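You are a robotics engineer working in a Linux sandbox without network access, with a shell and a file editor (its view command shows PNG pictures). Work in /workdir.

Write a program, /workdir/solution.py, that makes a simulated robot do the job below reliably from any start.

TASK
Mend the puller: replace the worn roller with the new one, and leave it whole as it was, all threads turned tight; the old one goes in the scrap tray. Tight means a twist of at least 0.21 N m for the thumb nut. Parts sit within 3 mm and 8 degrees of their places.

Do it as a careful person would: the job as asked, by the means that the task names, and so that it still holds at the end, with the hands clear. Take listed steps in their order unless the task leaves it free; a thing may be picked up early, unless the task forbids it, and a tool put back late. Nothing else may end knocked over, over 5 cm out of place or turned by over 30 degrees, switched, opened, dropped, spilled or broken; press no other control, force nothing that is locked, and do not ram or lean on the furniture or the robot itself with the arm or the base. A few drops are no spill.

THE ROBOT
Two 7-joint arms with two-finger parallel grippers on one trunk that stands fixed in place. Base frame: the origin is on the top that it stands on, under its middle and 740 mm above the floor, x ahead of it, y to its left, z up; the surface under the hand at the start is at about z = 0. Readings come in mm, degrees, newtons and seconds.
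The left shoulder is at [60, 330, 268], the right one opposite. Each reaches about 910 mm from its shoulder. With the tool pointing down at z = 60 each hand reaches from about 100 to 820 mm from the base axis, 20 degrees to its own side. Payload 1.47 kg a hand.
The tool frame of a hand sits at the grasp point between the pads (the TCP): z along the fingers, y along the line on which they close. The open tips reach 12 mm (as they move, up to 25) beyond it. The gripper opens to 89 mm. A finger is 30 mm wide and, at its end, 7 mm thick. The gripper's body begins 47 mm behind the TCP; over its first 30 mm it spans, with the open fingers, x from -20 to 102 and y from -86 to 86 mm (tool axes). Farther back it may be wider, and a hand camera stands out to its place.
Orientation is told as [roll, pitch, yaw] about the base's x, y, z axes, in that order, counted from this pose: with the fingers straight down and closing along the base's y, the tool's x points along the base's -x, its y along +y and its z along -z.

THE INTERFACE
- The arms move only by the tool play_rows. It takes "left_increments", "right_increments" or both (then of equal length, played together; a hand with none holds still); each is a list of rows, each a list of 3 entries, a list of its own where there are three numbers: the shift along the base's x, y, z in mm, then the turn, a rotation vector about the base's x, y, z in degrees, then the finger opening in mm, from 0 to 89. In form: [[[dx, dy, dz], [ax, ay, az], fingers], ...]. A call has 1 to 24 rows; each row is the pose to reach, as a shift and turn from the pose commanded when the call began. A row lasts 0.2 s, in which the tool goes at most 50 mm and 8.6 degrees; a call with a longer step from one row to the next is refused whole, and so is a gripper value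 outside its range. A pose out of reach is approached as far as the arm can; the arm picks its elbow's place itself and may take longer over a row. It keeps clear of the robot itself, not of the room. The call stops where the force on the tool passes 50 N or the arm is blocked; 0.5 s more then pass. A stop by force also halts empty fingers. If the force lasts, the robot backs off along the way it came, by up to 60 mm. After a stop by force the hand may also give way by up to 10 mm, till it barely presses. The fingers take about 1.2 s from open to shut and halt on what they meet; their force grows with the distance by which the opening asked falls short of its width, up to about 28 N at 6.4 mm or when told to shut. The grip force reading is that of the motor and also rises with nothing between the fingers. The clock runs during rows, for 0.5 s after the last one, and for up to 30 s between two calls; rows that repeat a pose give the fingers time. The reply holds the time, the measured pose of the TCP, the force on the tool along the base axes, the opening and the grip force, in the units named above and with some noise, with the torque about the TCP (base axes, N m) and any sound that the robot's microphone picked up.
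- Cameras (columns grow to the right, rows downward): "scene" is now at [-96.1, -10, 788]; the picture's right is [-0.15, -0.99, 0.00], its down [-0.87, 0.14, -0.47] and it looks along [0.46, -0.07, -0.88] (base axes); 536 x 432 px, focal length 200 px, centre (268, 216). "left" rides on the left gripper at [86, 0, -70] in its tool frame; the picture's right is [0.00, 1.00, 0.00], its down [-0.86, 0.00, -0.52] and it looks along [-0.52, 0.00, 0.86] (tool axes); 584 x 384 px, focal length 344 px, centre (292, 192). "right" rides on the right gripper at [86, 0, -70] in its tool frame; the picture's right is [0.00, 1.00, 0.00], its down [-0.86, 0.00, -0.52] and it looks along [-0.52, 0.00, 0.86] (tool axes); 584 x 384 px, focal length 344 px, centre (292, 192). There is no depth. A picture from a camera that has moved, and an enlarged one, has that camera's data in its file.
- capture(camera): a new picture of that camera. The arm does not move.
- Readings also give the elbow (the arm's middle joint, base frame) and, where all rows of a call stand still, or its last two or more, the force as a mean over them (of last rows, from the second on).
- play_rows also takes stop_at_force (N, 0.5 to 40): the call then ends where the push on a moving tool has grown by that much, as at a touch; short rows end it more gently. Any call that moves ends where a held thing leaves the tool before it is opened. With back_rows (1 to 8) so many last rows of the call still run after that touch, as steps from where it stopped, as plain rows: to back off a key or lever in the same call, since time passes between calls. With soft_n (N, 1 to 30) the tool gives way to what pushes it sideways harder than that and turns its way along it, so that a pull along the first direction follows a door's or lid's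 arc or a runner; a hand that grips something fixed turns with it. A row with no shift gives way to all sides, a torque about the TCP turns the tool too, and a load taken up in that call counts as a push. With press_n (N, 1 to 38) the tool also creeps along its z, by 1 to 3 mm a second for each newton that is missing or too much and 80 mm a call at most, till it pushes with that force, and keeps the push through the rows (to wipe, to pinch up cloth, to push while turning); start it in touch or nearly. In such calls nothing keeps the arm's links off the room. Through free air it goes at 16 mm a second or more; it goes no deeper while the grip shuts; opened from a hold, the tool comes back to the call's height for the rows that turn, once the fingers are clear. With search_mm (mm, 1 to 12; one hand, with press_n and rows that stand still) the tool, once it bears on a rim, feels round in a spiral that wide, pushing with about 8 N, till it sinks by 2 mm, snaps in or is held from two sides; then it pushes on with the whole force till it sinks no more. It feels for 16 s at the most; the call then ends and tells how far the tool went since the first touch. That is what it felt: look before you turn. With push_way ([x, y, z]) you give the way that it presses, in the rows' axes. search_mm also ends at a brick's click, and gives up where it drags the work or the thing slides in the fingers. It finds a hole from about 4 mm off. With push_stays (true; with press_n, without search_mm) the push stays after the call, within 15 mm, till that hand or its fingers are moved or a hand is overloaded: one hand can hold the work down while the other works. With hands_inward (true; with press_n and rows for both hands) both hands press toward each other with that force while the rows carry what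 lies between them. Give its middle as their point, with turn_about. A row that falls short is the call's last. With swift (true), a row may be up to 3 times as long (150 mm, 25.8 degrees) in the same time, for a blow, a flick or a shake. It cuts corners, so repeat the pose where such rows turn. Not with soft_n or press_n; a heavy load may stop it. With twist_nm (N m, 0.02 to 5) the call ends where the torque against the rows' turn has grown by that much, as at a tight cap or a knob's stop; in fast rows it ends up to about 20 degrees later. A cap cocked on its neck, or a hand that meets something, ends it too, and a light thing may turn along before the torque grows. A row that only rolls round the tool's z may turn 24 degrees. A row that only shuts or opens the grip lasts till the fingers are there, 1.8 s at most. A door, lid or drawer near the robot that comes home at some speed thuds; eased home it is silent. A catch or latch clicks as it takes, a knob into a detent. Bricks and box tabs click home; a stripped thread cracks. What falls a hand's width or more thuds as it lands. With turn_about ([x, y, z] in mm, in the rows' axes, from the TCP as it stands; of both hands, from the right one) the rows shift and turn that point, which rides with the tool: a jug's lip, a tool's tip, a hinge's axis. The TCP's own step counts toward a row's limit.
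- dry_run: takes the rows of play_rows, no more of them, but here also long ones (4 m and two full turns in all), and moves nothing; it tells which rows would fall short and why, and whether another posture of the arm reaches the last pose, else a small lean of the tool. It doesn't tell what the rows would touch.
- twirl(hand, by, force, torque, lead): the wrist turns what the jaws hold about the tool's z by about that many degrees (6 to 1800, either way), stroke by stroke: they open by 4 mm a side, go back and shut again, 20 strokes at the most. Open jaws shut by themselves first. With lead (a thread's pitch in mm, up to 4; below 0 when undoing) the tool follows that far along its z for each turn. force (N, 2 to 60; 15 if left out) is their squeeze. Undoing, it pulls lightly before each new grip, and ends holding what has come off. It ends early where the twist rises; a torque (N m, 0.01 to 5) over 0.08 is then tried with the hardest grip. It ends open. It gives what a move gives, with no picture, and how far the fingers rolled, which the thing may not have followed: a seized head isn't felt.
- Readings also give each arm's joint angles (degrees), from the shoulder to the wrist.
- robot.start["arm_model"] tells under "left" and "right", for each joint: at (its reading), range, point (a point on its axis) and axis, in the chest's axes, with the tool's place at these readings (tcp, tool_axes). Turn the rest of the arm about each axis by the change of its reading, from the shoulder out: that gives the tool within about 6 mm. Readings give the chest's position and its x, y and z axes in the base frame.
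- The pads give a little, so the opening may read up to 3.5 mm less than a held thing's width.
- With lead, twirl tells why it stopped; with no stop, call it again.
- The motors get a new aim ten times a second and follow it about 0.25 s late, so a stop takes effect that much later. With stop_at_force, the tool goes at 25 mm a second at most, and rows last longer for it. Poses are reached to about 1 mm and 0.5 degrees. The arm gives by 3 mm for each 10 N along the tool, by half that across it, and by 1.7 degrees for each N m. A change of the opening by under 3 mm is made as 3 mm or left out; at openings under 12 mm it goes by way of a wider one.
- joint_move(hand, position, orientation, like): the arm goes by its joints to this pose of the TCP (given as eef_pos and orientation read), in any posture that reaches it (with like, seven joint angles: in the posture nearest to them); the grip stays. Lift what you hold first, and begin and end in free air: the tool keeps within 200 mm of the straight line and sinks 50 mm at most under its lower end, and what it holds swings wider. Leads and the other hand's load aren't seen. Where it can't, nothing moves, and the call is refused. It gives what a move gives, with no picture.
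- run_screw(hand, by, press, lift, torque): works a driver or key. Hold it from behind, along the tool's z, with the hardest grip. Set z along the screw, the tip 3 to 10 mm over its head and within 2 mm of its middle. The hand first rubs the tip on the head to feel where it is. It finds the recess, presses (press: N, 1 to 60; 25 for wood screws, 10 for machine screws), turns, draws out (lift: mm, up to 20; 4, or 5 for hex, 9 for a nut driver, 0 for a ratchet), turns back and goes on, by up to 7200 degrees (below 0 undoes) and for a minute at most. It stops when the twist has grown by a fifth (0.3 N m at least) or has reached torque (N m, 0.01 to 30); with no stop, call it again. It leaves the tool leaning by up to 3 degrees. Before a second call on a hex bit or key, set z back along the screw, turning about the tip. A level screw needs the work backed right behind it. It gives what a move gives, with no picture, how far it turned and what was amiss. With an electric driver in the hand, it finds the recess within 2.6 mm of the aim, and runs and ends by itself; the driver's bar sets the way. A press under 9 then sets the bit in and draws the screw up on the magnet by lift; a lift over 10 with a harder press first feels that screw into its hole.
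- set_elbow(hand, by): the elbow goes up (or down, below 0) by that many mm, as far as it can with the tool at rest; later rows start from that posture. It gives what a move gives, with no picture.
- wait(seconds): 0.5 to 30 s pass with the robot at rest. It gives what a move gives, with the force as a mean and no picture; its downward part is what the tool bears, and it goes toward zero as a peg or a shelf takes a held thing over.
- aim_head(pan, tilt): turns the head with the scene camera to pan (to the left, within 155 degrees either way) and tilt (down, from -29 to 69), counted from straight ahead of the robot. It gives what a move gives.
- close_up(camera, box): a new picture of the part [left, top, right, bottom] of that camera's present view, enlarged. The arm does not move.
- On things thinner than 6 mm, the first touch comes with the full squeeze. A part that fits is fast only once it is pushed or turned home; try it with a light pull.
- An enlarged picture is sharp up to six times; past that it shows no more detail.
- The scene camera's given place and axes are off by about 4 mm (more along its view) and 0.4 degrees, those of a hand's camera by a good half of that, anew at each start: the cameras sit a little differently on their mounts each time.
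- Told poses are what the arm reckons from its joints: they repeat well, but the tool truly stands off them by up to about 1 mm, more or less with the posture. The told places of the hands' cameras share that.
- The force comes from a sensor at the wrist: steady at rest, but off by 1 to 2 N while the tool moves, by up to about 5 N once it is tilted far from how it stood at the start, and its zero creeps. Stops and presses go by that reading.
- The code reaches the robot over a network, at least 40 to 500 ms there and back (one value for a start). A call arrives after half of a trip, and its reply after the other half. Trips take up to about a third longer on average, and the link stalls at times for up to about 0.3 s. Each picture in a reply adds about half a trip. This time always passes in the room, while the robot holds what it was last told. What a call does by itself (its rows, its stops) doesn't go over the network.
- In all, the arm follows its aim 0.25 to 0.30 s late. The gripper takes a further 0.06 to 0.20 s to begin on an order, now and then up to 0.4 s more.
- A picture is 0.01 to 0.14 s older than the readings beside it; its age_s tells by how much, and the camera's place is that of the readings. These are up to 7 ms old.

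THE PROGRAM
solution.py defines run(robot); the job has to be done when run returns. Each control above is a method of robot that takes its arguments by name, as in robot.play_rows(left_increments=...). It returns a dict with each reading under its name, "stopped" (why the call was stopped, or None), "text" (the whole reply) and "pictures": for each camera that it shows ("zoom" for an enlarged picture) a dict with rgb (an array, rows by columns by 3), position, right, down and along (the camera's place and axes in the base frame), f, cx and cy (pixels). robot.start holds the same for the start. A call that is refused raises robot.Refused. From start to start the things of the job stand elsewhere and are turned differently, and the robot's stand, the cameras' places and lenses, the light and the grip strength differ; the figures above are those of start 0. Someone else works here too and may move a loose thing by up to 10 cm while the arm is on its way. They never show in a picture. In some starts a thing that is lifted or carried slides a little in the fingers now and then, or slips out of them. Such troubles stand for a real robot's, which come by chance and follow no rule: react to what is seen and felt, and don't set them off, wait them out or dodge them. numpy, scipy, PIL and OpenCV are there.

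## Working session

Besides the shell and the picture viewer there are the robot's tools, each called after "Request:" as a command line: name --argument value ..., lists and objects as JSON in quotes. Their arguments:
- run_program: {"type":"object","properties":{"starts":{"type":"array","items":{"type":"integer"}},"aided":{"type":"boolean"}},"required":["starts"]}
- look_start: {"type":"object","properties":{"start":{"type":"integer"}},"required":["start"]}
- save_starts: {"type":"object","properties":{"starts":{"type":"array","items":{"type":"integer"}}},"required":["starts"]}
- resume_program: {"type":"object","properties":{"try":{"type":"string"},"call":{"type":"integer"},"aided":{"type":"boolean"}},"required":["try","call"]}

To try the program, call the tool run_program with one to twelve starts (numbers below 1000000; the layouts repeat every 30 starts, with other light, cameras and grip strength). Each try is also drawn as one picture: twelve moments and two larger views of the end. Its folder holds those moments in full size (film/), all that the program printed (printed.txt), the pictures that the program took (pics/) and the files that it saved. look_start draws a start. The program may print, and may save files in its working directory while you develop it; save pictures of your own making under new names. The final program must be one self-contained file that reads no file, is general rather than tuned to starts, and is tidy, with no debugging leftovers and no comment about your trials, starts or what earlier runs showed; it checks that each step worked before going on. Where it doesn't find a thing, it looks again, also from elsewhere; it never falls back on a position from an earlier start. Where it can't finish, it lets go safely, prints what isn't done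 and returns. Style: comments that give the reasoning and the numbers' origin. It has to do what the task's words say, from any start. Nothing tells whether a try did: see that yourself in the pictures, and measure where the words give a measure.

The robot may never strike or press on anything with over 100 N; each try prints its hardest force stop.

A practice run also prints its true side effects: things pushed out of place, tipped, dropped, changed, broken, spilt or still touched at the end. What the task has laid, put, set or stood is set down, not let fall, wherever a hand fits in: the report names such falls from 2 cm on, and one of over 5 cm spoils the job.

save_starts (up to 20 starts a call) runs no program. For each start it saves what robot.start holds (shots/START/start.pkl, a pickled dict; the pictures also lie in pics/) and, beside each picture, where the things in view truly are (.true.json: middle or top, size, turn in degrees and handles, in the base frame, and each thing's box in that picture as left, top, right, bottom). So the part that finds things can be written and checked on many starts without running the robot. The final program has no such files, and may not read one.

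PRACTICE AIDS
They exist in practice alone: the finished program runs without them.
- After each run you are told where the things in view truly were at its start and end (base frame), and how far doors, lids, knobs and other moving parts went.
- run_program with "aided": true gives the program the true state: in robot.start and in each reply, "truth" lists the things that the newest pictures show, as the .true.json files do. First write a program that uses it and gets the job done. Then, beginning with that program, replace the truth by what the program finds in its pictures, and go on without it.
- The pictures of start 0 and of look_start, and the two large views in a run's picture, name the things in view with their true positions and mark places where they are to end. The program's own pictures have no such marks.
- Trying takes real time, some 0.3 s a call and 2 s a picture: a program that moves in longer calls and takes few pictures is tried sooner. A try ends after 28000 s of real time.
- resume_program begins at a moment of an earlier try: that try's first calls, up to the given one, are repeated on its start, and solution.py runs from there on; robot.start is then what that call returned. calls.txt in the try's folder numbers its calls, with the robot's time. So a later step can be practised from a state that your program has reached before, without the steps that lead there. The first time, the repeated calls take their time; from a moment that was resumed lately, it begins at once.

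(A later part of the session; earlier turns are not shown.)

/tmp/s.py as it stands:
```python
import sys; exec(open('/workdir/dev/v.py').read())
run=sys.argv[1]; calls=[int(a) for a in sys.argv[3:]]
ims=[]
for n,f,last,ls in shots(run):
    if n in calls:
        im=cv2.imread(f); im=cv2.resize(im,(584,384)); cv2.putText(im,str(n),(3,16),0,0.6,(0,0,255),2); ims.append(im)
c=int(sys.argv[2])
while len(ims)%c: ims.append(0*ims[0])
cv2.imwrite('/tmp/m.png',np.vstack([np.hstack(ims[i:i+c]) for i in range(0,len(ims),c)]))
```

```bash
cd /workdir && python /tmp/s.py 025_start13 2 410 414 418 426; grep -h "hardest" runs/*/log.txt | sed -e 's/.*hardest at \([0-9]*\) N.*/\1/' | sort -n | uniq -c; grep -l "hardest" runs/*/log.txt
```

```text
      1 60
      1 64
      1 66
      1 72
    281 90
      1  328  603.9    play r 20 [-0.0, -0.0, -127.0] [0.0, 0.0, 0.0] 0 {'stop_at_force': 4.0} -> [361.1, 17.8, 45.5] [1.8, 65.1, -91.3] F [-0.6, -0.8, -2.4] M -0.12 w 29.6 j137 [-31, 42, -33] ['the right forearm leant on something, up to 46 N', 'hardest press of base, trunk or arm so far: 39 N', 'stops so far: 1', 'stopped in row 4 (right hand): the arm was blocked; the commanded pose is now the measured one']
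      1  329  604.8    play r 1 [-0.1, -0.1, 0.0] [0.0, 0.0, 0.0] 0  -> [361.2, 17.8, 45.5] [1.8, 65.1, -91.3] F [-0.3, -0.6, -2.5] M -0.08 w 29.6 j137 [-31, 42, -33] ['hardest press of base, trunk or arm so far: 39 N', 'stops so far: 1']
      1  330  605.9    play r 18 [-0.0, -0.0, -26.3] [0.0, 0.0, 0.0] 0 {'stop_at_force': 4.0} -> [362.9, 18.7, 45.1] [3.4, 65.2, -89.7] F [-0.5, -0.6, -2.3] M -0.11 w 29.6 j137 [-30, 42, -34] ['the right forearm leant on something, up to 43 N', 'hardest press of base, trunk or arm so far: 42 N', 'stops so far: 2', 'stopped in row 2 (right hand): the arm was blocked (forearm on something outside); the commanded pose is now the measured one']
      1  332  607.9    play r 6 [0.0, 0.0, 101.1] [-0.0, -0.0, -0.0] 0  -> [363.4, 18.3, 146.4] [3.4, 65.2, -89.7] F [-0.3, -1.2, -2.6] M -0.08 w 29.6 j137 [-47, 62, -13] ['hardest press of base, trunk or arm so far: 42 N', 'stops so far: 2']
      1  333  609.2    play r 3 [-5.6, -42.2, -0.1] [-0.1, 1.4, -3.5] 0  -> [357.4, -23.5, 146.3] [-0.4, 65.1, -96.7] F [-0.3, -0.8, -2.3] M -0.07 w 29.6 j137 [-57, 63, -8] ['hardest press of base, trunk or arm so far: 42 N', 'stops so far: 2']
      1  334  614.0    play r 20 [-0.0, -0.0, -127.0] [0.0, 0.0, 0.0] 0 {'stop_at_force': 4.0} -> [359.3, -22.5, 53.5] [1.8, 65.0, -94.4] F [-0.3, -0.7, -1.9] M -0.06 w 29.6 j137 [-39, 42, -35] ['the right forearm leant on something, up to 51 N', 'hardest press of base, trunk or arm so far: 49 N', 'stops so far: 3', 'stopped in row 3 (right hand): the arm was blocked (forearm on something outside); the commanded pose is now the measured one']
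      1  335  614.8    play r 1 [-0.0, -0.1, 0.0] [0.0, 0.0, 0.0] 0  -> [359.2, -22.6, 53.6] [1.7, 65.1, -94.5] F [-0.4, -0.6, -1.9] M -0.08 w 29.6 j137 [-39, 42, -35] ['hardest press of base, trunk or arm so far: 49 N', 'stops so far: 3']
      1  336  615.9    play r 18 [-0.0, -0.0, -34.3] [0.0, 0.0, 0.0] 0 {'stop_at_force': 4.0} -> [361.3, -21.7, 52.6] [3.6, 65.0, -92.6] F [-0.5, -0.9, -2.1] M -0.09 w 29.6 j137 [-39, 42, -36] ['the right forearm leant on something, up to 54 N', 'hardest press of base, trunk or arm so far: 50 N', 'stops so far: 4', 'stopped in row 1 (right hand): the arm was blocked (forearm on something outside); the commanded pose is now the measured one']
      1  337  616.8    play r 1 [-0.1, -0.1, 0.0] [0.0, 0.0, 0.0] 0  -> [361.3, -21.7, 52.6] [3.7, 65.1, -92.5] F [-0.6, -0.7, -2.1] M -0.1 w 29.6 j137 [-39, 42, -36] ['hardest press of base, trunk or arm so far: 50 N', 'stops so far: 4']
      1  338  617.9    play r 18 [-0.0, -0.0, -33.4] [0.0, 0.0, 0.0] 0 {'stop_at_force': 4.0} -> [363.1, -21.1, 52.6] [5.3, 65.1, -90.9] F [-0.4, -1.1, -2.2] M -0.08 w 29.6 j137 [-39, 42, -36] ['the right forearm leant on something, up to 46 N', 'hardest press of base, trunk or arm so far: 50 N', 'stops so far: 5', 'stopped in row 1 (right hand): the arm was blocked (forearm on something outside); the commanded pose is now the measured one']
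      1  340  619.8    play r 5 [-0.0, -0.0, 93.6] [0.0, -0.0, -0.0] 0  -> [362.9, -21.3, 146.2] [5.2, 65.1, -91.0] F [-0.7, -0.5, -2.4] M -0.11 w 29.6 j137 [-55, 62, -11] ['hardest press of base, trunk or arm so far: 50 N', 'stops so far: 5']
      1  341  621.5    play r 5 [-3.1, 77.4, -0.0] [-0.1, 2.2, 5.5] 0  -> [360.1, 56.3, 146.3] [-0.1, 65.0, -90.4] F [-0.5, -0.5, -2.3] M -0.12 w 29.6 j137 [-40, 63, -10] ['hardest press of base, trunk or arm so far: 50 N', 'stops so far: 5']
      1  342  628.1    play r 20 [-0.0, -0.0, -127.0] [0.0, 0.0, 0.0] 0 {'stop_at_force': 4.0} -> [366.1, 59.2, 51.5] [1.9, 65.3, -88.2] F [-0.4, -0.6, -2.5] M -0.1 w 29.6 j137 [-25, 44, -27] ['the right forearm leant on something, up to 58 N', 'hardest press of base, trunk or arm so far: 57 N', 'stops so far: 6', 'stopped in row 7 (right hand): the arm was blocked (forearm on something outside); the commanded pose is now the measured one']
      1  343  629.0    play r 1 [-0.1, -0.1, 0.0] [0.0, 0.0, 0.0] 0  -> [366.2, 59.0, 51.1] [1.8, 65.3, -88.3] F [-0.6, -0.7, -2.6] M -0.13 w 29.6 j137 [-25, 44, -27] ['hardest press of base, trunk or arm so far: 57 N', 'stops so far: 6']
      1  344  631.4    play r 18 [-0.0, -0.0, -32.3] [0.0, 0.0, 0.0] 0 {'stop_at_force': 4.0} -> [366.9, 61.5, 38.3] [3.6, 65.6, -86.4] F [-0.3, -0.6, -2.5] M -0.09 w 29.6 j137 [-23, 43, -30] ['the right forearm leant on something, up to 58 N', 'hardest press of base, trunk or arm so far: 57 N', 'stops so far: 7', 'stopped in row 7 (right hand): the arm was blocked (forearm on something outside); the commanded pose is now the measured one']
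      1  345  632.2    play r 1 [-0.0, -0.1, 0.0] [0.0, 0.0, 0.0] 0  -> [366.9, 61.6, 38.4] [3.6, 65.6, -86.4] F [-0.3, -0.4, -2.5] M -0.08 w 29.6 j137 [-23, 43, -30] ['hardest press of base, trunk or arm so far: 57 N', 'stops so far: 7']
      1  346  634.8    play r 18 [-0.0, -0.0, -19.1] [0.0, 0.0, 0.0] 0 {'stop_at_force': 4.0} -> [372.5, 64.0, 51.3] [5.7, 65.9, -84.3] F [-0.4, -1.0, -2.4] M -0.1 w 29.6 j137 [-24, 44, -28] ['the right forearm leant on something, up to 59 N', 'hardest press of base, trunk or arm so far: 58 N', 'stops so far: 8', 'stopped in row 6 (right hand): the arm was blocked (forearm on something outside); the commanded pose is now the measured one']
      1  348  636.6    play r 5 [0.0, 0.0, 94.9] [-0.0, 0.0, -0.0] 0  -> [372.2, 63.6, 145.8] [5.5, 65.9, -84.4] F [-0.4, -0.7, -2.5] M -0.1 w 29.6 j137 [-38, 62, -10] ['hardest press of base, trunk or arm so far: 58 N', 'stops so far: 8']
      1  349  638.6    play r 7 [-9.5, -100.4, 0.1] [-0.0, 2.6, -46.4] 0  -> [362.8, -36.8, 146.1] [-0.2, 65.0, -136.1] F [-1.5, -1.6, -1.1] M -0.01 w 29.6 j137 [-8, 54, -24] ['hardest press of base, trunk or arm so far: 58 N', 'stops so far: 8']
      1  350  643.8    play r 20 [-0.0, -0.0, -127.0] [0.0, 0.0, 0.0] 0 {'stop_at_force': 4.0} -> [361.4, -35.7, 43.6] [-0.1, 65.1, -135.8] F [-1.8, -1.8, -1.0] M -0.01 w 29.6 j137 [5, 35, -35] ['the right forearm leant on something, up to 45 N', 'hardest press of base, trunk or arm so far: 58 N', 'stops so far: 9', 'stopped in row 4 (right hand): the arm was blocked (forearm on something outside); the commanded pose is now the measured one']
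      1  351  644.6    play r 1 [-0.3, -0.3, 0.0] [0.0, 0.0, 0.0] 0  -> [361.4, -35.7, 43.7] [-0.1, 65.2, -135.7] F [-1.5, -2.2, -1.3] M 0.05 w 29.6 j137 [5, 35, -35] ['the right forearm leant on something, up to 6 N', 'hardest press of base, trunk or arm so far: 58 N', 'stops so far: 9']
      1  352  645.6    play r 18 [-0.0, -0.0, -24.4] [0.0, 0.0, 0.0] 0 {'stop_at_force': 4.0} -> [360.8, -35.4, 44.4] [0.2, 65.3, -135.3] F [-1.8, -1.8, -1.2] M -0.02 w 29.6 j137 [5, 34, -35] ['the right forearm leant on something, up to 53 N', 'hardest press of base, trunk or arm so far: 58 N', 'stops so far: 10', 'stopped in row 2 (right hand): the arm was blocked (forearm on something outside); the commanded pose is now the measured one']
      1  354  647.5    play r 6 [0.0, -0.0, 101.8] [0.0, -0.0, -0.0] 0  -> [360.9, -35.1, 145.8] [0.2, 65.2, -135.3] F [-1.3, -2.0, -1.1] M 0.03 w 29.6 j137 [-7, 54, -24] ['the right forearm leant on something, up to 4 N', 'hardest press of base, trunk or arm so far: 58 N', 'stops so far: 10']
      1  355  649.8    play r 8 [0.1, 131.6, 0.1] [-0.2, 0.2, 47.8] 0  -> [360.8, 96.2, 145.8] [0.2, 65.0, -87.8] F [0.0, -0.6, -2.2] M -0.05 w 29.6 j137 [-32, 63, -14] ['hardest press of base, trunk or arm so far: 58 N', 'stops so far: 10']
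      1  356  653.1    play r 20 [-0.0, -0.0, -126.9] [0.0, 0.0, 0.0] 0 {'stop_at_force': 4.0} -> [360.9, 96.0, 74.0] [0.2, 65.1, -87.8] F [-0.3, -0.8, -2.2] M -0.08 w 0.0 j137 [-22, 49, -24] ['hardest press of base, trunk or arm so far: 58 N', 'stops so far: 10', 'stopped in row 2 (right hand): the held thing left the tool; the commanded pose is now the measured one']
      1  357  654.7    play r 1 [0.0, 0.0, 0.0] [0.0, 0.0, 0.0] 64  -> [361.0, 96.1, 73.9] [0.2, 65.0, -87.8] F [-0.2, -0.7, -2.0] M -0.07 w 63.6 j137 [-21, 49, -24] ['hardest press of base, trunk or arm so far: 58 N', 'stops so far: 10']
      1  358  656.2    play r 4 [0.0, 0.0, 106.0] [-0.0, -0.0, 0.0] 64  -> [361.1, 96.2, 180.7] [0.3, 65.0, -87.8] F [-0.2, -0.6, -1.8] M -0.08 w 63.6 j137 [-39, 72, -11] ['hardest press of base, trunk or arm so far: 58 N', 'stops so far: 10']
      1  359  658.7    play r 9 [-131.1, -13.6, 0.0] [-65.1, -1.1, -1.9] 64  -> [230.6, 82.3, 180.1] [-0.1, 0.0, -90.2] F [0.1, 0.5, 0.0] M -0.04 w 63.6 j137 [-20, 96, 3] ['hardest press of base, trunk or arm so far: 58 N', 'stops so far: 10']
      1  361  660.6    play r 5 [-0.0, 0.0, 150.0] [-0.0, -0.0, -0.0] 64  -> [229.7, 82.5, 330.3] [0.0, -0.1, -90.1] F [0.1, 0.4, -0.1] M -0.02 w 63.6 j137 [-26, 111, -1] ['hardest press of base, trunk or arm so far: 58 N', 'stops so far: 10']
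      1  362  666.1    play r 24 [108.8, -523.1, -0.0] [-0.0, -0.0, -103.7] 64  -> [338.4, -440.7, 330.1] [-0.3, 0.0, 166.1] F [0.1, 0.3, 0.0] M -0.02 w 63.6 j137 [-113, 137, 44] ['hardest press of base, trunk or arm so far: 58 N', 'stops so far: 10']
      1  363  670.1    play r 13 [-128.3, -302.8, 0.0] [-0.0, 0.0, -56.2] 64  -> [211.2, -742.7, 329.9] [0.0, 0.1, 110.2] F [0.4, 0.1, 0.0] M -0.04 w 63.6 j137 [-135, 125, 49] ['hardest press of base, trunk or arm so far: 58 N', 'stops so far: 10']
      1  364  674.3    join r  {'hand': 'right', 'position': [210.48886306329425, -743.4647531457997, 329.99999999999994], 'orientation': [0, 0, 109.99999999999999], 'like': [-70, 0, 0, 100, 0, 80, 0]} -> [211.3, -743.1, 330.2] [0.3, -0.1, 110.0] F [0.3, 0.5, -0.2] M -0.03 w 63.6 j137 [-72, 2, 0] ['hardest press of base, trunk or arm so far: 58 N', 'stops so far: 10']
      1  381  688.4    play r 24 [109.0, 535.0, 0.0] [0.0, 0.0, 95.1] 64  -> [319.5, -207.7, 329.9] [0.0, 0.2, -154.9] F [0.0, 0.4, -0.1] M -0.03 w 63.6 j137 [-22, 31, -25] ['hardest press of base, trunk or arm so far: 58 N', 'stops so far: 10']
      1  382  690.8    play r 9 [-119.5, 128.5, 0.0] [0.0, 0.0, 35.7] 64  -> [199.5, -79.7, 329.6] [0.2, 0.0, -119.2] F [0.0, 0.3, -0.4] M -0.04 w 63.6 j137 [-2, 38, -35] ['hardest press of base, trunk or arm so far: 58 N', 'stops so far: 10']
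      1  389  696.0    play r 10 [93.2, -141.2, -149.9] [-14.9, 27.9, -63.7] 64  -> [293.0, -220.8, 179.6] [-0.2, -30.2, 175.3] F [1.1, 1.3, -1.2] M 0.06 w 63.6 j137 [-42, 54, 1] ['hardest press of base, trunk or arm so far: 58 N', 'stops so far: 10']
      1  389  819.0    play r 20 [-0.0, -0.0, -126.9] [0.0, 0.0, 0.0] 0 {'stop_at_force': 4.0} -> [145.2, 20.2, 67.0] [2.8, 65.5, -62.8] F [0.3, -0.1, -1.0] M 0.05 w 29.2 j137 [-58, 49, -32] ['the right forearm leant on something, up to 55 N', 'hardest press of base, trunk or arm so far: 54 N', 'stops so far: 1', 'stopped in row 3 (right hand): the arm was blocked (forearm on something outside); the commanded pose is now the measured one']
      1  390  697.2    play r 1 [0.0, 0.0, 0.0] [0.0, 0.0, 0.0] 50.4  -> [292.9, -220.6, 179.7] [-0.2, -30.2, 175.4] F [1.0, 1.4, -1.2] M 0.07 w 50.4 j137 [-42, 54, 1] ['hardest press of base, trunk or arm so far: 58 N', 'stops so far: 10']
      1  391  822.0    play r 4 [0.0, -0.0, 79.2] [0.0, 0.0, -0.0] 0  -> [145.8, 19.5, 145.6] [2.6, 65.4, -63.0] F [0.3, 0.4, -1.3] M 0.08 w 29.2 j137 [-63, 67, -28] ['the right forearm leant on something, up to 6 N', 'hardest press of base, trunk or arm so far: 54 N', 'stops so far: 1']
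      1  392  823.2    play r 3 [22.4, -42.3, 0.2] [-0.9, 0.9, -5.5] 0  -> [151.3, 10.1, 145.9] [1.6, 65.7, -65.3] F [0.0, 0.2, -0.5] M 0.02 w 29.2 j137 [-67, 66, -31] ["right hand out of reach, approached as far as the arm can: row 1 (row 1: the arm would meet the robot's body; short by 5.0 mm and 1.0 degrees)", 'hardest press of base, trunk or arm so far: 54 N', 'stops so far: 1']
      1  395  701.8    play r 14 [-79.1, 34.5, 0.1] [-28.0, -19.7, -97.9] 50.4  -> [214.5, -186.2, 179.8] [0.1, 0.1, 74.8] F [0.1, 0.4, -0.5] M -0.03 w 50.4 j137 [-29, 49, 91] ['hardest press of base, trunk or arm so far: 58 N', 'stops so far: 10']
      1  397  827.8    play r 1 [-1.8, 8.3, 0.3] [-0.9, 0.3, 0.6] 0  -> [149.9, 18.3, 146.4] [0.5, 64.7, -65.7] F [0.5, 0.1, -0.9] M 0.08 w 29.2 j137 [-63, 68, -27] ['hardest press of base, trunk or arm so far: 54 N', 'stops so far: 1']
      1  398  707.5    play r 15 [86.7, -22.5, 0.1] [27.6, 20.6, 100.9] 50.4  -> [300.7, -209.3, 180.0] [-0.3, -30.0, 178.6] F [0.9, 1.7, -1.3] M 0.08 w 50.4 j137 [-46, 59, 0] ['hardest press of base, trunk or arm so far: 58 N', 'stops so far: 10']
      1  398  832.6    play r 20 [-0.0, -0.0, -127.1] [0.0, 0.0, 0.0] 0 {'stop_at_force': 4.0} -> [147.0, 19.3, 65.9] [3.9, 65.0, -61.9] F [0.2, 0.1, -1.0] M 0.04 w 29.2 j137 [-58, 50, -31] ['the right forearm leant on something, up to 56 N', 'hardest press of base, trunk or arm so far: 55 N', 'stops so far: 2', 'stopped in row 3 (right hand): the arm was blocked (forearm on something outside); the commanded pose is now the measured one']
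      1  400  835.1    play r 5 [-0.0, 0.0, 80.3] [0.0, 0.0, -0.0] 0  -> [146.6, 18.9, 146.0] [3.8, 65.0, -62.1] F [0.3, -0.1, -0.8] M 0.04 w 29.2 j137 [-63, 67, -28] ['the right forearm leant on something, up to 6 N', 'hardest press of base, trunk or arm so far: 55 N', 'stops so far: 2']
      1  401  836.3    play r 3 [20.9, -41.5, 0.0] [-0.7, 1.5, -5.4] 0  -> [151.6, 10.0, 145.4] [2.6, 65.2, -64.1] F [0.4, 0.3, -0.8] M 0.08 w 29.2 j137 [-66, 66, -31] ["right hand out of reach, approached as far as the arm can: row 1 (row 1: the arm would meet the robot's body; short by 6.0 mm and 1.0 degrees)", 'hardest press of base, trunk or arm so far: 55 N', 'stops so far: 2']
      1  403  711.8    join l  {'hand': 'left', 'position': [210.48886306329425, 743.4647531457997, 329.99999999999994], 'orientation': [0, 0, -109.99999999999999], 'like': [-70, 0, 0, 100, 0, 80, 0]} -> [210.7, 743.6, 329.7] [0.1, 0.0, -110.2] F [-1.0, 0.9, -0.7] M -0.01 w 88.7 j137 [-72, 2, 0] ['hardest press of base, trunk or arm so far: 58 N', 'stops so far: 10']
      1  404  714.2    play r 5 [0.0, -0.0, 150.0] [0.0, 0.0, 0.0] 50.4  -> [301.4, -208.5, 330.5] [-0.3, -30.0, 178.6] F [1.1, 1.4, -1.4] M 0.07 w 50.4 j137 [-43, 48, 0] ['hardest press of base, trunk or arm so far: 58 N', 'stops so far: 10']
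      1  405  719.7    play r 24 [-70.3, -506.3, -0.0] [-17.2, -25.1, -64.3] 50.4  -> [230.3, -715.8, 330.7] [0.2, -1.1, 112.7] F [-0.1, 0.4, -0.4] M -0.03 w 50.4 j137 [-77, 10, 0] ['hardest press of base, trunk or arm so far: 58 N', 'stops so far: 10']
< truncated lines 54-451 >
...0, -0.0, -50.0] [0.0, 0.0, 0.0] 50.2335 {'stop_at_force': 4.0} -> [165.8, 26.5, 27.0] [-0.3, 0.0, 10.6] F [-0.3, 0.4, -0.6] M -0.05 w 50.0 j137 [26, 45, -106] ['hardest press of base, trunk or arm so far: 58 N', 'stops so far: 10']
      1 1384 2128.7    play r 1 [0.0, 0.0, 0.0] [0.0, 0.0, 0.0] 0  -> [165.7, 27.2, 26.7] [-0.4, 0.0, 10.6] F [-0.2, 0.0, -0.7] M -0.05 w 27.6 j137 [26, 45, -105] ['hardest press of base, trunk or arm so far: 58 N', 'stops so far: 10']
      1 1385 2130.7    play r 7 [0.0, 0.0, 122.0] [0.0, -0.0, 0.0] 0  -> [165.7, 27.3, 149.2] [-0.1, 0.3, 10.6] F [-0.2, 0.1, -1.2] M -0.06 w 27.6 j137 [26, 47, -130] ['hardest press of base, trunk or arm so far: 58 N', 'stops so far: 10']
      1 1386 2132.8    play r 7 [63.6, -88.7, -0.1] [-0.0, -0.1, -17.9] 0  -> [230.0, -62.3, 148.5] [-0.2, 0.2, -7.3] F [-0.6, 0.4, -1.3] M -0.05 w 27.6 j137 [21, 36, -132] ['hardest press of base, trunk or arm so far: 58 N', 'stops so far: 10']
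      1 1387 2133.6    play r 1 [0.0, 0.0, 0.2] [0.0, 0.0, 0.0] 0 {'stop_at_force': 4.0} -> [229.7, -62.0, 148.4] [-0.2, 0.2, -7.2] F [-0.3, 0.3, -1.3] M -0.05 w 27.6 j137 [21, 36, -132] ['hardest press of base, trunk or arm so far: 58 N', 'stops so far: 10']
      1 1390 2134.9    play r 1 [-0.1, 0.0, 0.0] [0.1, -0.1, -0.0] 0  -> [229.8, -62.0, 148.4] [-0.2, 0.2, -7.2] F [-0.5, 0.3, -1.3] M -0.05 w 27.6 j137 [21, 36, -132] ['hardest press of base, trunk or arm so far: 58 N', 'stops so far: 10']
      1 1391 2139.1    play r 19 [-0.0, -0.0, -23.6] [0.0, 0.0, 0.0] 0 {'stop_at_force': 4.0} -> [229.3, -61.6, 128.3] [-0.2, 0.2, -7.2] F [-1.5, -0.3, -0.5] M -0.05 w 27.6 j137 [21, 38, -131] ['hardest press of base, trunk or arm so far: 58 N', 'stops so far: 10', "stopped in row 18 (right hand): the force on the tool changed by as much as was asked; the commanded pose now lies on the row's line, as far along as "]
      1 1392 2142.9    play r 10 [0.0, 0.0, -0.8] [0.0, 0.0, -230.0] 0 {'twist_nm': 0.1} -> [230.8, -62.9, 127.6] [-0.1, 0.3, 122.2] F [2.8, -2.5, -0.1] M -0.03 w 27.6 j137 [-15, 69, 71] ['hardest press of base, trunk or arm so far: 58 N', 'stops so far: 10']
      1 1393 2144.6    play r 1 [0.0, 0.0, 0.0] [0.0, 0.0, 0.0] 40.4  -> [230.8, -62.9, 127.5] [-0.1, 0.2, 121.9] F [-0.6, 0.4, -0.6] M -0.05 w 40.1 j137 [-15, 69, 71] ['hardest press of base, trunk or arm so far: 58 N', 'stops so far: 10']
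      1 1394 2147.3    play r 10 [0.0, 0.0, -0.3] [0.0, 0.0, 230.0] 40.4  -> [229.5, -61.9, 127.2] [0.0, 0.0, -7.3] F [-0.4, 0.3, -0.9] M -0.05 w 40.1 j137 [21, 38, -131] ['hardest press of base, trunk or arm so far: 58 N', 'stops so far: 10']
      1 1395 2148.1    play r 1 [0.4, 0.0, 0.0] [0.2, -0.2, -0.1] 40.4  -> [229.6, -61.8, 126.9] [0.0, 0.0, -7.6] F [-0.5, 0.4, -0.6] M -0.05 w 40.1 j137 [21, 38, -131] ['hardest press of base, trunk or arm so far: 58 N', 'stops so far: 10']
      1 1396 2149.6    play r 1 [0.0, 0.0, 0.0] [0.0, 0.0, 0.0] 0  -> [229.6, -62.0, 126.9] [-0.1, 0.0, -7.6] F [-0.5, -0.5, -0.3] M -0.06 w 28.3 j137 [21, 38, -131] ['hardest press of base, trunk or arm so far: 58 N', 'stops so far: 10']
      1 1397 2153.5    play r 10 [0.0, 0.0, -0.8] [0.0, 0.0, -230.0] 0 {'twist_nm': 0.1} -> [230.5, -62.5, 126.2] [0.0, -0.1, 122.2] F [1.8, -3.4, 1.3] M -0.03 w 27.6 j137 [-15, 69, 71] ['hardest press of base, trunk or arm so far: 58 N', 'stops so far: 10']
      1 1398 2155.1    play r 1 [0.0, 0.0, 0.0] [0.0, 0.0, 0.0] 40.4  -> [230.5, -62.5, 126.2] [-0.1, -0.1, 122.0] F [-0.3, 0.6, -0.7] M -0.05 w 40.1 j137 [-15, 69, 71] ['hardest press of base, trunk or arm so far: 58 N', 'stops so far: 10']
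      1 1399 2157.8    play r 10 [0.0, 0.0, 0.1] [0.0, 0.0, 230.1] 40.4  -> [229.6, -61.1, 126.3] [0.1, -0.2, -7.0] F [-0.2, 0.5, -0.4] M -0.05 w 40.1 j137 [21, 38, -131] ['hardest press of base, trunk or arm so far: 58 N', 'stops so far: 10']
      1 1400 2159.2    play r 1 [0.0, 0.0, 0.0] [0.0, 0.0, 0.0] 0  -> [229.5, -62.0, 126.1] [0.0, -0.2, -7.2] F [-0.3, -1.8, -0.5] M -0.06 w 28.9 j137 [21, 38, -131] ['hardest press of base, trunk or arm so far: 58 N', 'stops so far: 10']
      1 1401 2163.4    play r 10 [0.0, 0.0, -0.8] [0.0, 0.0, -230.0] 0 {'twist_nm': 0.1} -> [230.4, -62.1, 125.3] [0.0, -0.1, 122.2] F [-1.2, -2.9, 2.1] M -0.02 w 27.6 j137 [-15, 69, 71] ['hardest press of base, trunk or arm so far: 58 N', 'stops so far: 10']
      1 1402 2164.7    play r 1 [0.0, 0.0, 0.0] [0.0, 0.0, 0.0] 40.4  -> [230.4, -61.4, 125.3] [0.0, -0.1, 122.6] F [-0.2, 0.5, -0.7] M -0.05 w 40.1 j137 [-15, 69, 71] ['hardest press of base, trunk or arm so far: 58 N', 'stops so far: 10']
      1 1403 2167.3    play r 10 [0.0, 0.0, 0.0] [0.0, 0.0, 230.0] 40.4  -> [229.7, -61.7, 125.8] [0.1, -0.2, -7.4] F [-0.3, 0.4, -0.8] M -0.05 w 40.1 j137 [21, 38, -131] ['hardest press of base, trunk or arm so far: 58 N', 'stops so far: 10']
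      1 1404 2168.8    play r 1 [0.0, 0.0, 0.0] [0.0, 0.0, 0.0] 0  -> [229.7, -61.8, 125.8] [0.1, -0.2, -7.5] F [-0.5, 0.2, -0.8] M -0.06 w 28.3 j137 [21, 38, -131] ['hardest press of base, trunk or arm so far: 58 N', 'stops so far: 10']
      1 1405 2171.8    play r 10 [0.0, 0.0, -0.8] [0.0, 0.0, -230.0] 0 {'twist_nm': 0.1} -> [230.3, -62.3, 125.1] [0.0, -0.1, 122.0] F [-0.1, -2.9, 1.1] M -0.02 w 27.6 j137 [-15, 69, 71] ['hardest press of base, trunk or arm so far: 58 N', 'stops so far: 10']
      1 1406 2173.1    play r 1 [0.0, 0.0, 0.0] [0.0, 0.0, 0.0] 40.4  -> [230.0, -61.9, 125.0] [0.0, -0.1, 122.5] F [-0.2, 0.3, -0.6] M -0.06 w 40.1 j137 [-15, 69, 71] ['hardest press of base, trunk or arm so far: 58 N', 'stops so far: 10']
      1 1407 2175.7    play r 10 [0.0, 0.0, 0.0] [0.0, 0.0, 230.0] 40.4  -> [229.6, -62.0, 124.4] [0.1, -0.2, -7.1] F [-0.5, 0.3, -0.5] M -0.05 w 40.1 j137 [22, 37, -131] ['hardest press of base, trunk or arm so far: 58 N', 'stops so far: 10']
      1 1408 2177.2    play r 1 [0.0, 0.0, 0.0] [0.0, 0.0, 0.0] 0  -> [229.7, -62.0, 124.6] [0.0, -0.2, -7.3] F [-0.4, -0.3, -0.3] M -0.06 w 28.9 j137 [21, 38, -131] ['hardest press of base, trunk or arm so far: 58 N', 'stops so far: 10']
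      1 1409 2180.6    play r 10 [0.0, 0.0, -0.8] [0.0, 0.0, -230.0] 0 {'twist_nm': 0.1} -> [230.5, -62.4, 124.1] [-0.1, -0.1, 122.2] F [2.6, -2.8, 0.4] M -0.03 w 27.6 j137 [-15, 69, 71] ['hardest press of base, trunk or arm so far: 58 N', 'stops so far: 10']
      1 1410 2182.3    play r 1 [0.0, 0.0, 0.0] [0.0, 0.0, 0.0] 40.4  -> [230.5, -62.4, 124.1] [-0.1, -0.1, 122.0] F [0.0, 0.4, -0.7] M -0.05 w 40.1 j137 [-15, 69, 71] ['hardest press of base, trunk or arm so far: 58 N', 'stops so far: 10']
      1 1411 2185.0    play r 10 [0.0, 0.0, 0.0] [0.0, 0.0, 230.0] 40.4  -> [229.9, -61.7, 123.9] [0.2, -0.3, -7.4] F [-0.2, 0.4, -0.7] M -0.04 w 40.1 j137 [22, 38, -131] ['hardest press of base, trunk or arm so far: 58 N', 'stops so far: 10']
      1 1412 2186.5    play r 1 [0.0, 0.0, 0.0] [0.0, 0.0, 0.0] 0  -> [229.5, -62.0, 124.0] [0.1, -0.3, -7.3] F [-0.3, -1.1, -0.8] M -0.07 w 28.9 j137 [22, 38, -131] ['hardest press of base, trunk or arm so far: 58 N', 'stops so far: 10']
      1 1413 2189.5    play r 10 [0.0, 0.0, -0.8] [0.0, 0.0, -230.0] 0 {'twist_nm': 0.1} -> [230.5, -62.4, 123.2] [0.0, -0.1, 122.4] F [1.8, -3.2, 0.6] M -0.04 w 27.6 j137 [-15, 69, 71] ['hardest press of base, trunk or arm so far: 58 N', 'stops so far: 10']
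      1 1414 2191.2    play r 1 [0.0, 0.0, 0.0] [0.0, 0.0, 0.0] 40.4  -> [230.5, -62.4, 123.2] [-0.1, -0.1, 122.2] F [-0.3, 0.3, -0.5] M -0.05 w 40.1 j137 [-15, 69, 71] ['hardest press of base, trunk or arm so far: 58 N', 'stops so far: 10']
      1 1415 2193.8    play r 10 [0.0, 0.0, 0.0] [0.0, 0.0, 230.0] 40.4  -> [229.7, -61.6, 123.3] [0.1, -0.2, -7.2] F [-0.3, 0.6, -0.8] M -0.05 w 40.1 j137 [21, 38, -131] ['hardest press of base, trunk or arm so far: 58 N', 'stops so far: 10']
      1 1416 2195.3    play r 1 [0.0, 0.0, 0.0] [0.0, 0.0, 0.0] 0  -> [229.9, -61.8, 123.4] [0.0, -0.2, -7.4] F [0.0, -0.8, -0.1] M -0.06 w 28.3 j137 [21, 38, -131] ['hardest press of base, trunk or arm so far: 58 N', 'stops so far: 10']
      1 1417 2198.3    play r 10 [0.0, 0.0, -0.8] [0.0, 0.0, -230.0] 0 {'twist_nm': 0.1} -> [230.4, -62.2, 122.4] [0.0, -0.2, 122.1] F [-1.0, -3.4, 1.1] M -0.01 w 27.6 j137 [-15, 69, 71] ['hardest press of base, trunk or arm so far: 58 N', 'stops so far: 10']
      1 1418 2200.0    play r 1 [0.0, 0.0, 0.0] [0.0, 0.0, 0.0] 40.4  -> [230.4, -62.2, 122.4] [0.0, -0.2, 121.9] F [-0.2, 0.4, -0.7] M -0.05 w 40.1 j137 [-15, 69, 71] ['hardest press of base, trunk or arm so far: 58 N', 'stops so far: 10']
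      1 1419 2202.7    play r 10 [0.0, 0.0, 0.0] [0.0, 0.0, 230.0] 40.4  -> [230.0, -61.9, 122.1] [0.2, 0.0, -7.1] F [-0.2, 0.5, -0.7] M -0.05 w 40.1 j137 [22, 37, -131] ['hardest press of base, trunk or arm so far: 58 N', 'stops so far: 10']
      1 1420 2204.2    play r 1 [0.0, 0.0, 0.0] [0.0, 0.0, 0.0] 0  -> [230.0, -61.9, 122.0] [0.2, 0.0, -7.2] F [-0.2, 0.9, -0.3] M -0.05 w 28.9 j137 [22, 37, -131] ['hardest press of base, trunk or arm so far: 58 N', 'stops so far: 10']
      1 1421 2207.2    play r 10 [0.0, 0.0, -0.8] [0.0, 0.0, -230.0] 0 {'twist_nm': 0.1} -> [230.3, -62.0, 121.3] [0.0, -0.1, 122.2] F [-1.7, -3.2, -0.7] M -0.02 w 27.6 j137 [-15, 70, 71] ['hardest press of base, trunk or arm so far: 58 N', 'stops so far: 10']
      1 1422 2208.9    play r 1 [0.0, 0.0, 0.0] [0.0, 0.0, 0.0] 40.4  -> [230.3, -62.0, 121.3] [0.0, -0.1, 122.1] F [-0.2, 0.3, -0.8] M -0.05 w 40.1 j137 [-15, 70, 71] ['hardest press of base, trunk or arm so far: 58 N', 'stops so far: 10']
      1 1423 2211.5    play r 10 [0.0, 0.0, 0.0] [0.0, 0.0, 230.0] 40.4  -> [230.1, -61.3, 121.8] [0.3, -0.1, -7.1] F [-0.3, 0.5, -0.9] M -0.05 w 40.1 j137 [20, 39, -132] ['hardest press of base, trunk or arm so far: 58 N', 'stops so far: 10']
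      1 1424 2213.0    play r 1 [0.0, 0.0, 0.0] [0.0, 0.0, 0.0] 0  -> [230.0, -61.8, 121.6] [0.2, -0.1, -7.3] F [-0.5, -1.8, -0.2] M -0.06 w 28.3 j137 [20, 39, -132] ['hardest press of base, trunk or arm so far: 58 N', 'stops so far: 10']
      1 1425 2216.5    play r 10 [0.0, 0.0, -0.8] [0.0, 0.0, -230.0] 0 {'twist_nm': 0.1} -> [230.3, -62.3, 120.7] [0.0, -0.2, 122.4] F [-1.2, -3.1, 1.8] M -0.02 w 27.6 j137 [-15, 70, 70] ['hardest press of base, trunk or arm so far: 58 N', 'stops so far: 10']
      1 1426 2217.8    play r 1 [0.0, 0.0, 0.0] [0.0, 0.0, 0.0] 40.4  -> [230.2, -61.1, 120.9] [-0.1, -0.2, 122.7] F [0.2, 0.5, -0.9] M -0.05 w 40.1 j137 [-15, 70, 70] ['hardest press of base, trunk or arm so far: 58 N', 'stops so far: 10']
      1 1427 2220.4    play r 10 [0.0, 0.0, 0.2] [0.0, 0.0, 230.0] 40.4  -> [230.1, -61.8, 120.9] [0.2, -0.1, -7.0] F [-0.1, 0.4, -0.9] M -0.05 w 40.1 j137 [20, 39, -132] ['hardest press of base, trunk or arm so far: 58 N', 'stops so far: 10']
      1 1428 2221.9    play r 1 [0.0, 0.0, 0.0] [0.0, 0.0, 0.0] 0  -> [229.9, -61.9, 120.6] [0.2, 0.0, -7.4] F [-0.1, 0.7, -0.8] M -0.05 w 28.9 j137 [20, 39, -132] ['hardest press of base, trunk or arm so far: 58 N', 'stops so far: 10']
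      1 1429 2224.4    play r 10 [0.0, 0.0, -0.8] [0.0, 0.0, -230.0] 0 {'twist_nm': 0.1} -> [230.4, -61.6, 120.2] [0.0, -0.3, -150.1] F [-0.3, 1.2, -0.3] M -0.45 w 29.6 j137 [-6, 64, -7] ['hardest press of base, trunk or arm so far: 58 N', 'stops so far: 10', 'stopped in row 8 (right hand): the torque grew by the amount asked; the commanded pose is now the measured one']
      1 1431 2225.9    play r 1 [0.0, 0.0, 0.0] [0.0, 0.0, 0.0] 40.4  -> [230.4, -61.6, 120.1] [0.0, -0.3, -149.4] F [-0.2, 0.4, -0.7] M -0.06 w 40.5 j137 [-6, 63, -8] ['hardest press of base, trunk or arm so far: 58 N', 'stops so far: 10']
      1 1432 2227.6    play r 4 [0.0, 0.0, 0.8] [0.0, 0.0, 87.7] 40.4  -> [231.0, -61.8, 120.8] [0.0, -0.1, -61.5] F [-0.1, 0.6, -0.6] M -0.04 w 40.5 j137 [10, 49, -84] ['hardest press of base, trunk or arm so far: 58 N', 'stops so far: 10']
      1 1433 2228.4    play r 1 [-0.7, 0.0, 0.0] [0.3, 0.1, 0.1] 40.4  -> [229.8, -62.0, 121.1] [0.1, -0.1, -61.6] F [-0.2, 0.4, -0.7] M -0.05 w 40.5 j137 [10, 49, -83] ['hardest press of base, trunk or arm so far: 58 N', 'stops so far: 10']
      1 1434 2229.9    play r 1 [0.0, 0.0, 0.0] [0.0, 0.0, 0.0] 0  -> [230.0, -61.9, 121.1] [0.1, -0.1, -61.6] F [0.9, 0.9, -0.6] M -0.06 w 29.3 j137 [10, 49, -83] ['hardest press of base, trunk or arm so far: 58 N', 'stops so far: 10']
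      1 1435 2242.3    twir r  {'hand': 'right', 'by': 90, 'force': 28, 'torque': 0.36, 'lead': 1.25} -> [230.2, -61.5, 120.5] [0.0, 0.0, -73.9] F [-0.4, 0.6, -0.7] M -0.05 w 44.1 j137 [9, 50, -72] ['hardest press of base, trunk or arm so far: 58 N', 'stops so far: 10', 'fingers rolled: 10.0', 'strokes: 2', 'stopped: the twist at the wrist rose to the torque asked for']
      1 1436 2243.5    play r 1 [0.0, 0.0, 0.0] [0.0, 0.0, 0.0] 50.4  -> [230.2, -61.5, 120.5] [0.0, 0.0, -73.9] F [-0.2, 0.9, -0.6] M -0.05 w 50.0 j137 [9, 50, -72] ['hardest press of base, trunk or arm so far: 58 N', 'stops so far: 10']
      1 1437 2244.6    play r 2 [0.0, 0.0, 59.5] [-0.0, -0.0, 0.0] 50.4  -> [229.8, -61.8, 180.3] [0.1, 0.1, -73.9] F [-0.1, 0.6, -0.7] M -0.05 w 50.0 j137 [10, 44, -72] ['hardest press of base, trunk or arm so far: 58 N', 'stops so far: 10']
      1 1438 2245.8    play r 3 [-0.5, -0.1, 0.0] [-0.0, -0.0, -16.1] 50.4  -> [229.3, -61.9, 179.8] [-0.1, 0.0, -89.8] F [-0.2, 0.7, -0.5] M -0.06 w 50.0 j137 [8, 46, -58] ['hardest press of base, trunk or arm so far: 58 N', 'stops so far: 10']
      1 1440 2249.3    join l  {'hand': 'left', 'position': [210.48886306329425, 743.4647531457997, 329.99999999999994], 'orientation': [0, 0, -109.99999999999999], 'like': [-70.0, 0, 0.0, 100, 0, 80, 0]} -> [210.9, 742.5, 330.2] [0.0, 0.0, -110.0] F [-1.6, 2.2, -0.8] M -0.06 w 50.4 j137 [-72, 2, 0] ['hardest press of base, trunk or arm so far: 58 N', 'stops so far: 10']
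      1 1441 2251.1    play r 5 [0.0, -0.0, 150.1] [-0.0, 0.0, 0.0] 50.4  -> [229.2, -61.5, 330.7] [0.0, 0.0, -89.7] F [0.0, 0.7, -0.7] M -0.05 w 50.0 j137 [6, 35, -57] ['hardest press of base, trunk or arm so far: 58 N', 'stops so far: 10']
      1 1442 2256.5    play r 24 [75.6, -441.2, -0.0] [-0.0, -0.0, -116.4] 50.4  -> [305.0, -502.9, 330.6] [-0.2, 0.1, 154.0] F [-0.1, 0.6, -0.9] M -0.06 w 50.0 j137 [-46, 7, -14] ['hardest press of base, trunk or arm so far: 58 N', 'stops so far: 10']
      1 1443 2259.8    play r 9 [-94.7, -240.7, 0.0] [-0.0, 0.0, -43.6] 50.4  -> [211.3, -743.1, 329.8] [-0.1, 0.1, 110.4] F [0.0, 0.6, -0.8] M -0.06 w 50.0 j137 [-61, -8, 1] ['hardest press of base, trunk or arm so far: 58 N', 'stops so far: 10']
      1 1444 2261.6    join r  {'hand': 'right', 'position': [210.48886306329425, -743.4647531457997, 329.99999999999994], 'orientation': [0, 0, 109.99999999999999], 'like': [-70.0, 0, 0.0, 100, 0, 80, 0]} -> [210.2, -743.3, 329.8] [-0.1, 0.1, 109.9] F [-0.2, 0.6, -0.4] M -0.06 w 50.0 j137 [-70, 0, 0] ['hardest press of base, trunk or arm so far: 58 N', 'stops so far: 10']
runs/016_start1/log.txt
runs/022_start6/log.txt
runs/025_start13/log.txt
runs/025_start24/log.txt
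```

View /tmp/m.png

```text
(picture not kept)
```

```bash
cd /workdir && grep -h "passed its limit" runs/*/log.txt | cut -c1-260; grep -c "passed its limit" runs/*/log.txt | grep -v ":0"
```

```text
 149  301.6    play r 4 [-0.0, 0.0, 105.0] [-0.0, -0.0, 0.0] 0  -> [329.6, 31.3, 75.1] [-0.1, 0.3, -89.9] F [-0.6, -0.3, -0.3] M 0.0 w 9.7 j7 -21.4 ['stops so far: 1, the hardest at 60 N', 'stopped in row 2 (right hand): the force on the tool passed its limit 
 149  301.6 !! go Failure('the right arm was stopped: stopped in row 2 (right hand): the force on the tool passed its limit at 60 N (the readings are from after the stop); the commanded pose is now the measured one')
 150  302.5    play r 3 [0.0, 0.0, 104.9] [0.0, 0.0, 0.0] 0  -> [329.9, 30.4, 76.5] [-0.3, 0.8, -90.0] F [0.1, -0.1, -0.2] M -0.02 w 9.7 j7 -22.2 ['stops so far: 2, the hardest at 64 N', 'stopped in row 2 (right hand): the force on the tool passed its limit at
 150  302.5 !! go Failure('the right arm was stopped: stopped in row 2 (right hand): the force on the tool passed its limit at 64 N (the readings are from after the stop); the commanded pose is now the measured one')
 151  303.5    play r 3 [0.0, -0.0, 103.5] [-0.0, 0.0, -0.0] 0  -> [329.9, 27.5, 83.8] [-0.5, 1.0, -90.2] F [-0.7, -1.7, 2.0] M 0.02 w 9.7 j7 -24.2 ['stops so far: 3, the hardest at 66 N', 'stopped in row 2 (right hand): the force on the tool passed its limit 
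 151  303.5 !! go Failure('the right arm was stopped: stopped in row 2 (right hand): the force on the tool passed its limit at 66 N (the readings are from after the stop); the commanded pose is now the measured one')
 152  304.4    play r 8 [0.0, 0.0, 246.2] [-0.0, -0.0, -0.0] 0  -> [329.7, 23.1, 96.4] [-0.9, 0.7, -90.8] F [-2.9, -5.2, 8.0] M -0.13 w 9.7 j7 -26.8 ['stops so far: 4, the hardest at 72 N', 'stopped in row 2 (right hand): the force on the tool passed its limit
 152  304.4 !! go Failure('the right arm was stopped: stopped in row 2 (right hand): the force on the tool passed its limit at 72 N (the readings are from after the stop); the commanded pose is now the measured one')
 428  723.3    play r 6 [-0.0, -0.0, -50.0] [0.0, 0.0, 0.0] 50 {'stop_at_force': 4.0} -> [255.6, -29.8, 50.1] [-0.1, -0.1, -85.2] F [0.3, 0.2, -0.8] M 0.01 w 50.0 j137 [-31, 93, -74] ['stops so far: 1, the hardest at 90 N', 'stopped in row 1 (right hand): the 
runs/016_start1/log.txt:8
runs/025_start13/log.txt:1
```

```bash
cd /workdir && python dev/ev.py 025_start34 | sed -e 's/ | [0-9]* no-take//g' | fold -w 240 | head -40
```

```text
35 lift_off | 82 put_down | 87 lift_off | 132 put_down | 134 !! INJECT thumb nut <264.63 15.48 149.00 y-50.4 t0.1> | 135 !! go Dropped (thumb nut) | 139 {nut 119 79 8 y-76 t0} | 139 {nut 254 63 26 y-147 t90} | 139 search | 151 examine | 168
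 examine | 180 examine  (Heapbrass <253.91 63.28 48.89 y-143.8 t0.0>) | 182 G (right 90 15) | 183 no-look | 183 search | 183 examine | 197 examine  (Heapbrass <253.80 63.35 48.35 y-144.7 t0.0>) | 199 G (right 90 15) | 204 search | 204 exami
ne | 218 examine  (Heapbrass <253.71 63.68 47.63 y-144.9 t0.0>) | 220 G (right 90 0) | 225 search | 225 examine | 239 examine  (Heapbrass <253.96 63.30 48.17 y-143.9 t0.0>) | 244 G (right 120 15) | 249 search | 249 examine | 254 {bridge 229
 110 89 y-90 t0} | 263 examine  (Heapbrass <253.95 63.56 48.16 y-144.8 t0.0>) | 269 G (right 120 0) | 276 search | 276 examine | 290 examine  (Heapbrass <253.68 63.52 47.79 y-145.0 t0.0>) | 296 G (right 90 30) | 301 search | 301 examine | 3
06 {bridge 229 111 89 y-90 t0} | 315 examine  (Heapbrass <253.85 63.67 48.16 y-143.4 t0.0>) | 329 G (left 270 -15) | 334 search | 334 examine | 353 examine  (Heapbrass <253.82 64.46 49.09 y-141.9 t0.0>) | 359 G (right 60 0) | 364 search | 3
64 examine | 377 examine  (Heapbrass <253.87 64.58 50.74 y-145.9 t0.0>) | 384 G (right 120 30) | 392 search | 392 examine | 406 examine  (Heapbrass <254.17 64.45 49.86 y-145.9 t0.0>) | 421 G (left 300 -15) | 426 search | 426 examine | 445 e
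xamine  (Heapbrass <254.02 64.47 49.25 y-144.6 t0.0>) | 453 G (right 90 45) | 460 search | 460 examine | 474 examine  (Heapbrass <253.51 64.81 49.51 y-144.8 t0.0>) | 489 G (left 270 0) | 494 search | 494 examine | 513 examine  (Heapbrass <2
54.08 64.50 50.40 y-145.8 t0.0>) | 529 G (left 120 15) | 534 search | 534 examine | 553 examine  (Heapbrass <254.25 64.53 50.12 y-144.8 t0.0>) | 553 !! pick Failure (the thumb nut cannot be picked up) | 563 G (right 90 15) | 564 no-look | 5
64 search | 564 examine | 578 examine  (Heapbrass <253.58 64.29 49.91 y-145.2 t0.0>) | 580 G (right 90 15) | 585 search | 585 examine | 599 examine  (Heapbrass <253.81 63.44 48.04 y-145.9 t0.0>) | 602 G (right 90 0) | 607 search | 607 exami
ne | 621 examine  (Heapbrass <253.79 63.69 48.08 y-145.0 t0.0>) | 625 G (right 120 15) | 630 search | 630 examine | 644 examine  (Heapbrass <253.91 63.73 47.85 y-142.4 t0.0>) | 650 G (right 120 0) | 655 search | 655 examine | 669 examine  (
Heapbrass <253.85 63.52 47.65 y-144.4 t0.0>) | 675 G (right 90 30) | 680 search | 680 examine | 694 examine  (Heapbrass <253.73 63.46 48.48 y-146.5 t0.0>) | 701 G (right 120 30) | 709 search | 709 examine | 723 examine  (Heapbrass <253.89 6
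3.26 47.99 y-145.5 t0.0>) | 737 G (left 270 -15) | 748 search | 748 examine | 767 examine  (Heapbrass <253.88 64.84 49.28 y-146.3 t0.0>) | 782 G (left 300 -15) | 787 search | 787 examine | 806 examine  (Heapbrass <254.07 64.30 49.96 y-145.9
 t0.0>) | 814 G (right 90 45) | 823 search | 823 examine | 828 {bridge 230 109 89 y-90 t0} | 837 examine  (Heapbrass <253.90 64.59 48.96 y-144.2 t0.0>) | 852 G (left 270 0) | 857 search | 857 examine | 876 examine  (Heapbrass <253.88 64.53 
48.75 y-146.1 t0.0>) | 892 G (left 120 15) | 897 search | 897 examine | 916 examine  (Heapbrass <253.80 64.56 49.53 y-145.6 t0.0>) | 925 G (right 60 0) | 930 search | 930 examine | 934 {bridge 230 111 89 y-90 t0} | 943 examine  (Heapbrass <
253.91 64.43 49.76 y-144.5 t0.0>) | 943 !! pick Failure (the thumb nut cannot be picked up) | 953 G (right 90 15) | 954 no-look | 954 search | 954 examine | 968 examine  (Heapbrass <253.82 64.18 49.02 y-146.4 t0.0>) | 970 G (right 90 15) | 
975 search | 975 examine | 989 examine  (Heapbrass <253.67 63.55 47.90 y-147.0 t0.0>) | 991 G (right 120 15) | 996 search | 996 examine | 1010 examine  (Heapbrass <253.68 63.54 48.51 y-145.8 t0.0>) | 1013 G (right 90 0) | 1020 search | 1020
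 examine | 1034 examine  (Heapbrass <253.93 63.60 47.71 y-143.5 t0.0>) | 1040 G (right 120 0) | 1045 search | 1045 examine | 1059 examine  (Heapbrass <253.77 63.60 47.99 y-144.3 t0.0>) | 1065 G (right 90 30) | 1070 search | 1070 examine | 1
084 examine  (Heapbrass <253.77 63.59 47.97 y-144.4 t0.0>) | 1098 G (left 270 -15) | 1103 search | 1103 examine | 1122 examine  (Heapbrass <254.04 64.61 50.25 y-144.5 t0.0>) | 1130 G (right 120 30) | 1151 !! go Failure (the right arm does n
ot reach [334. 35. 180.])
```

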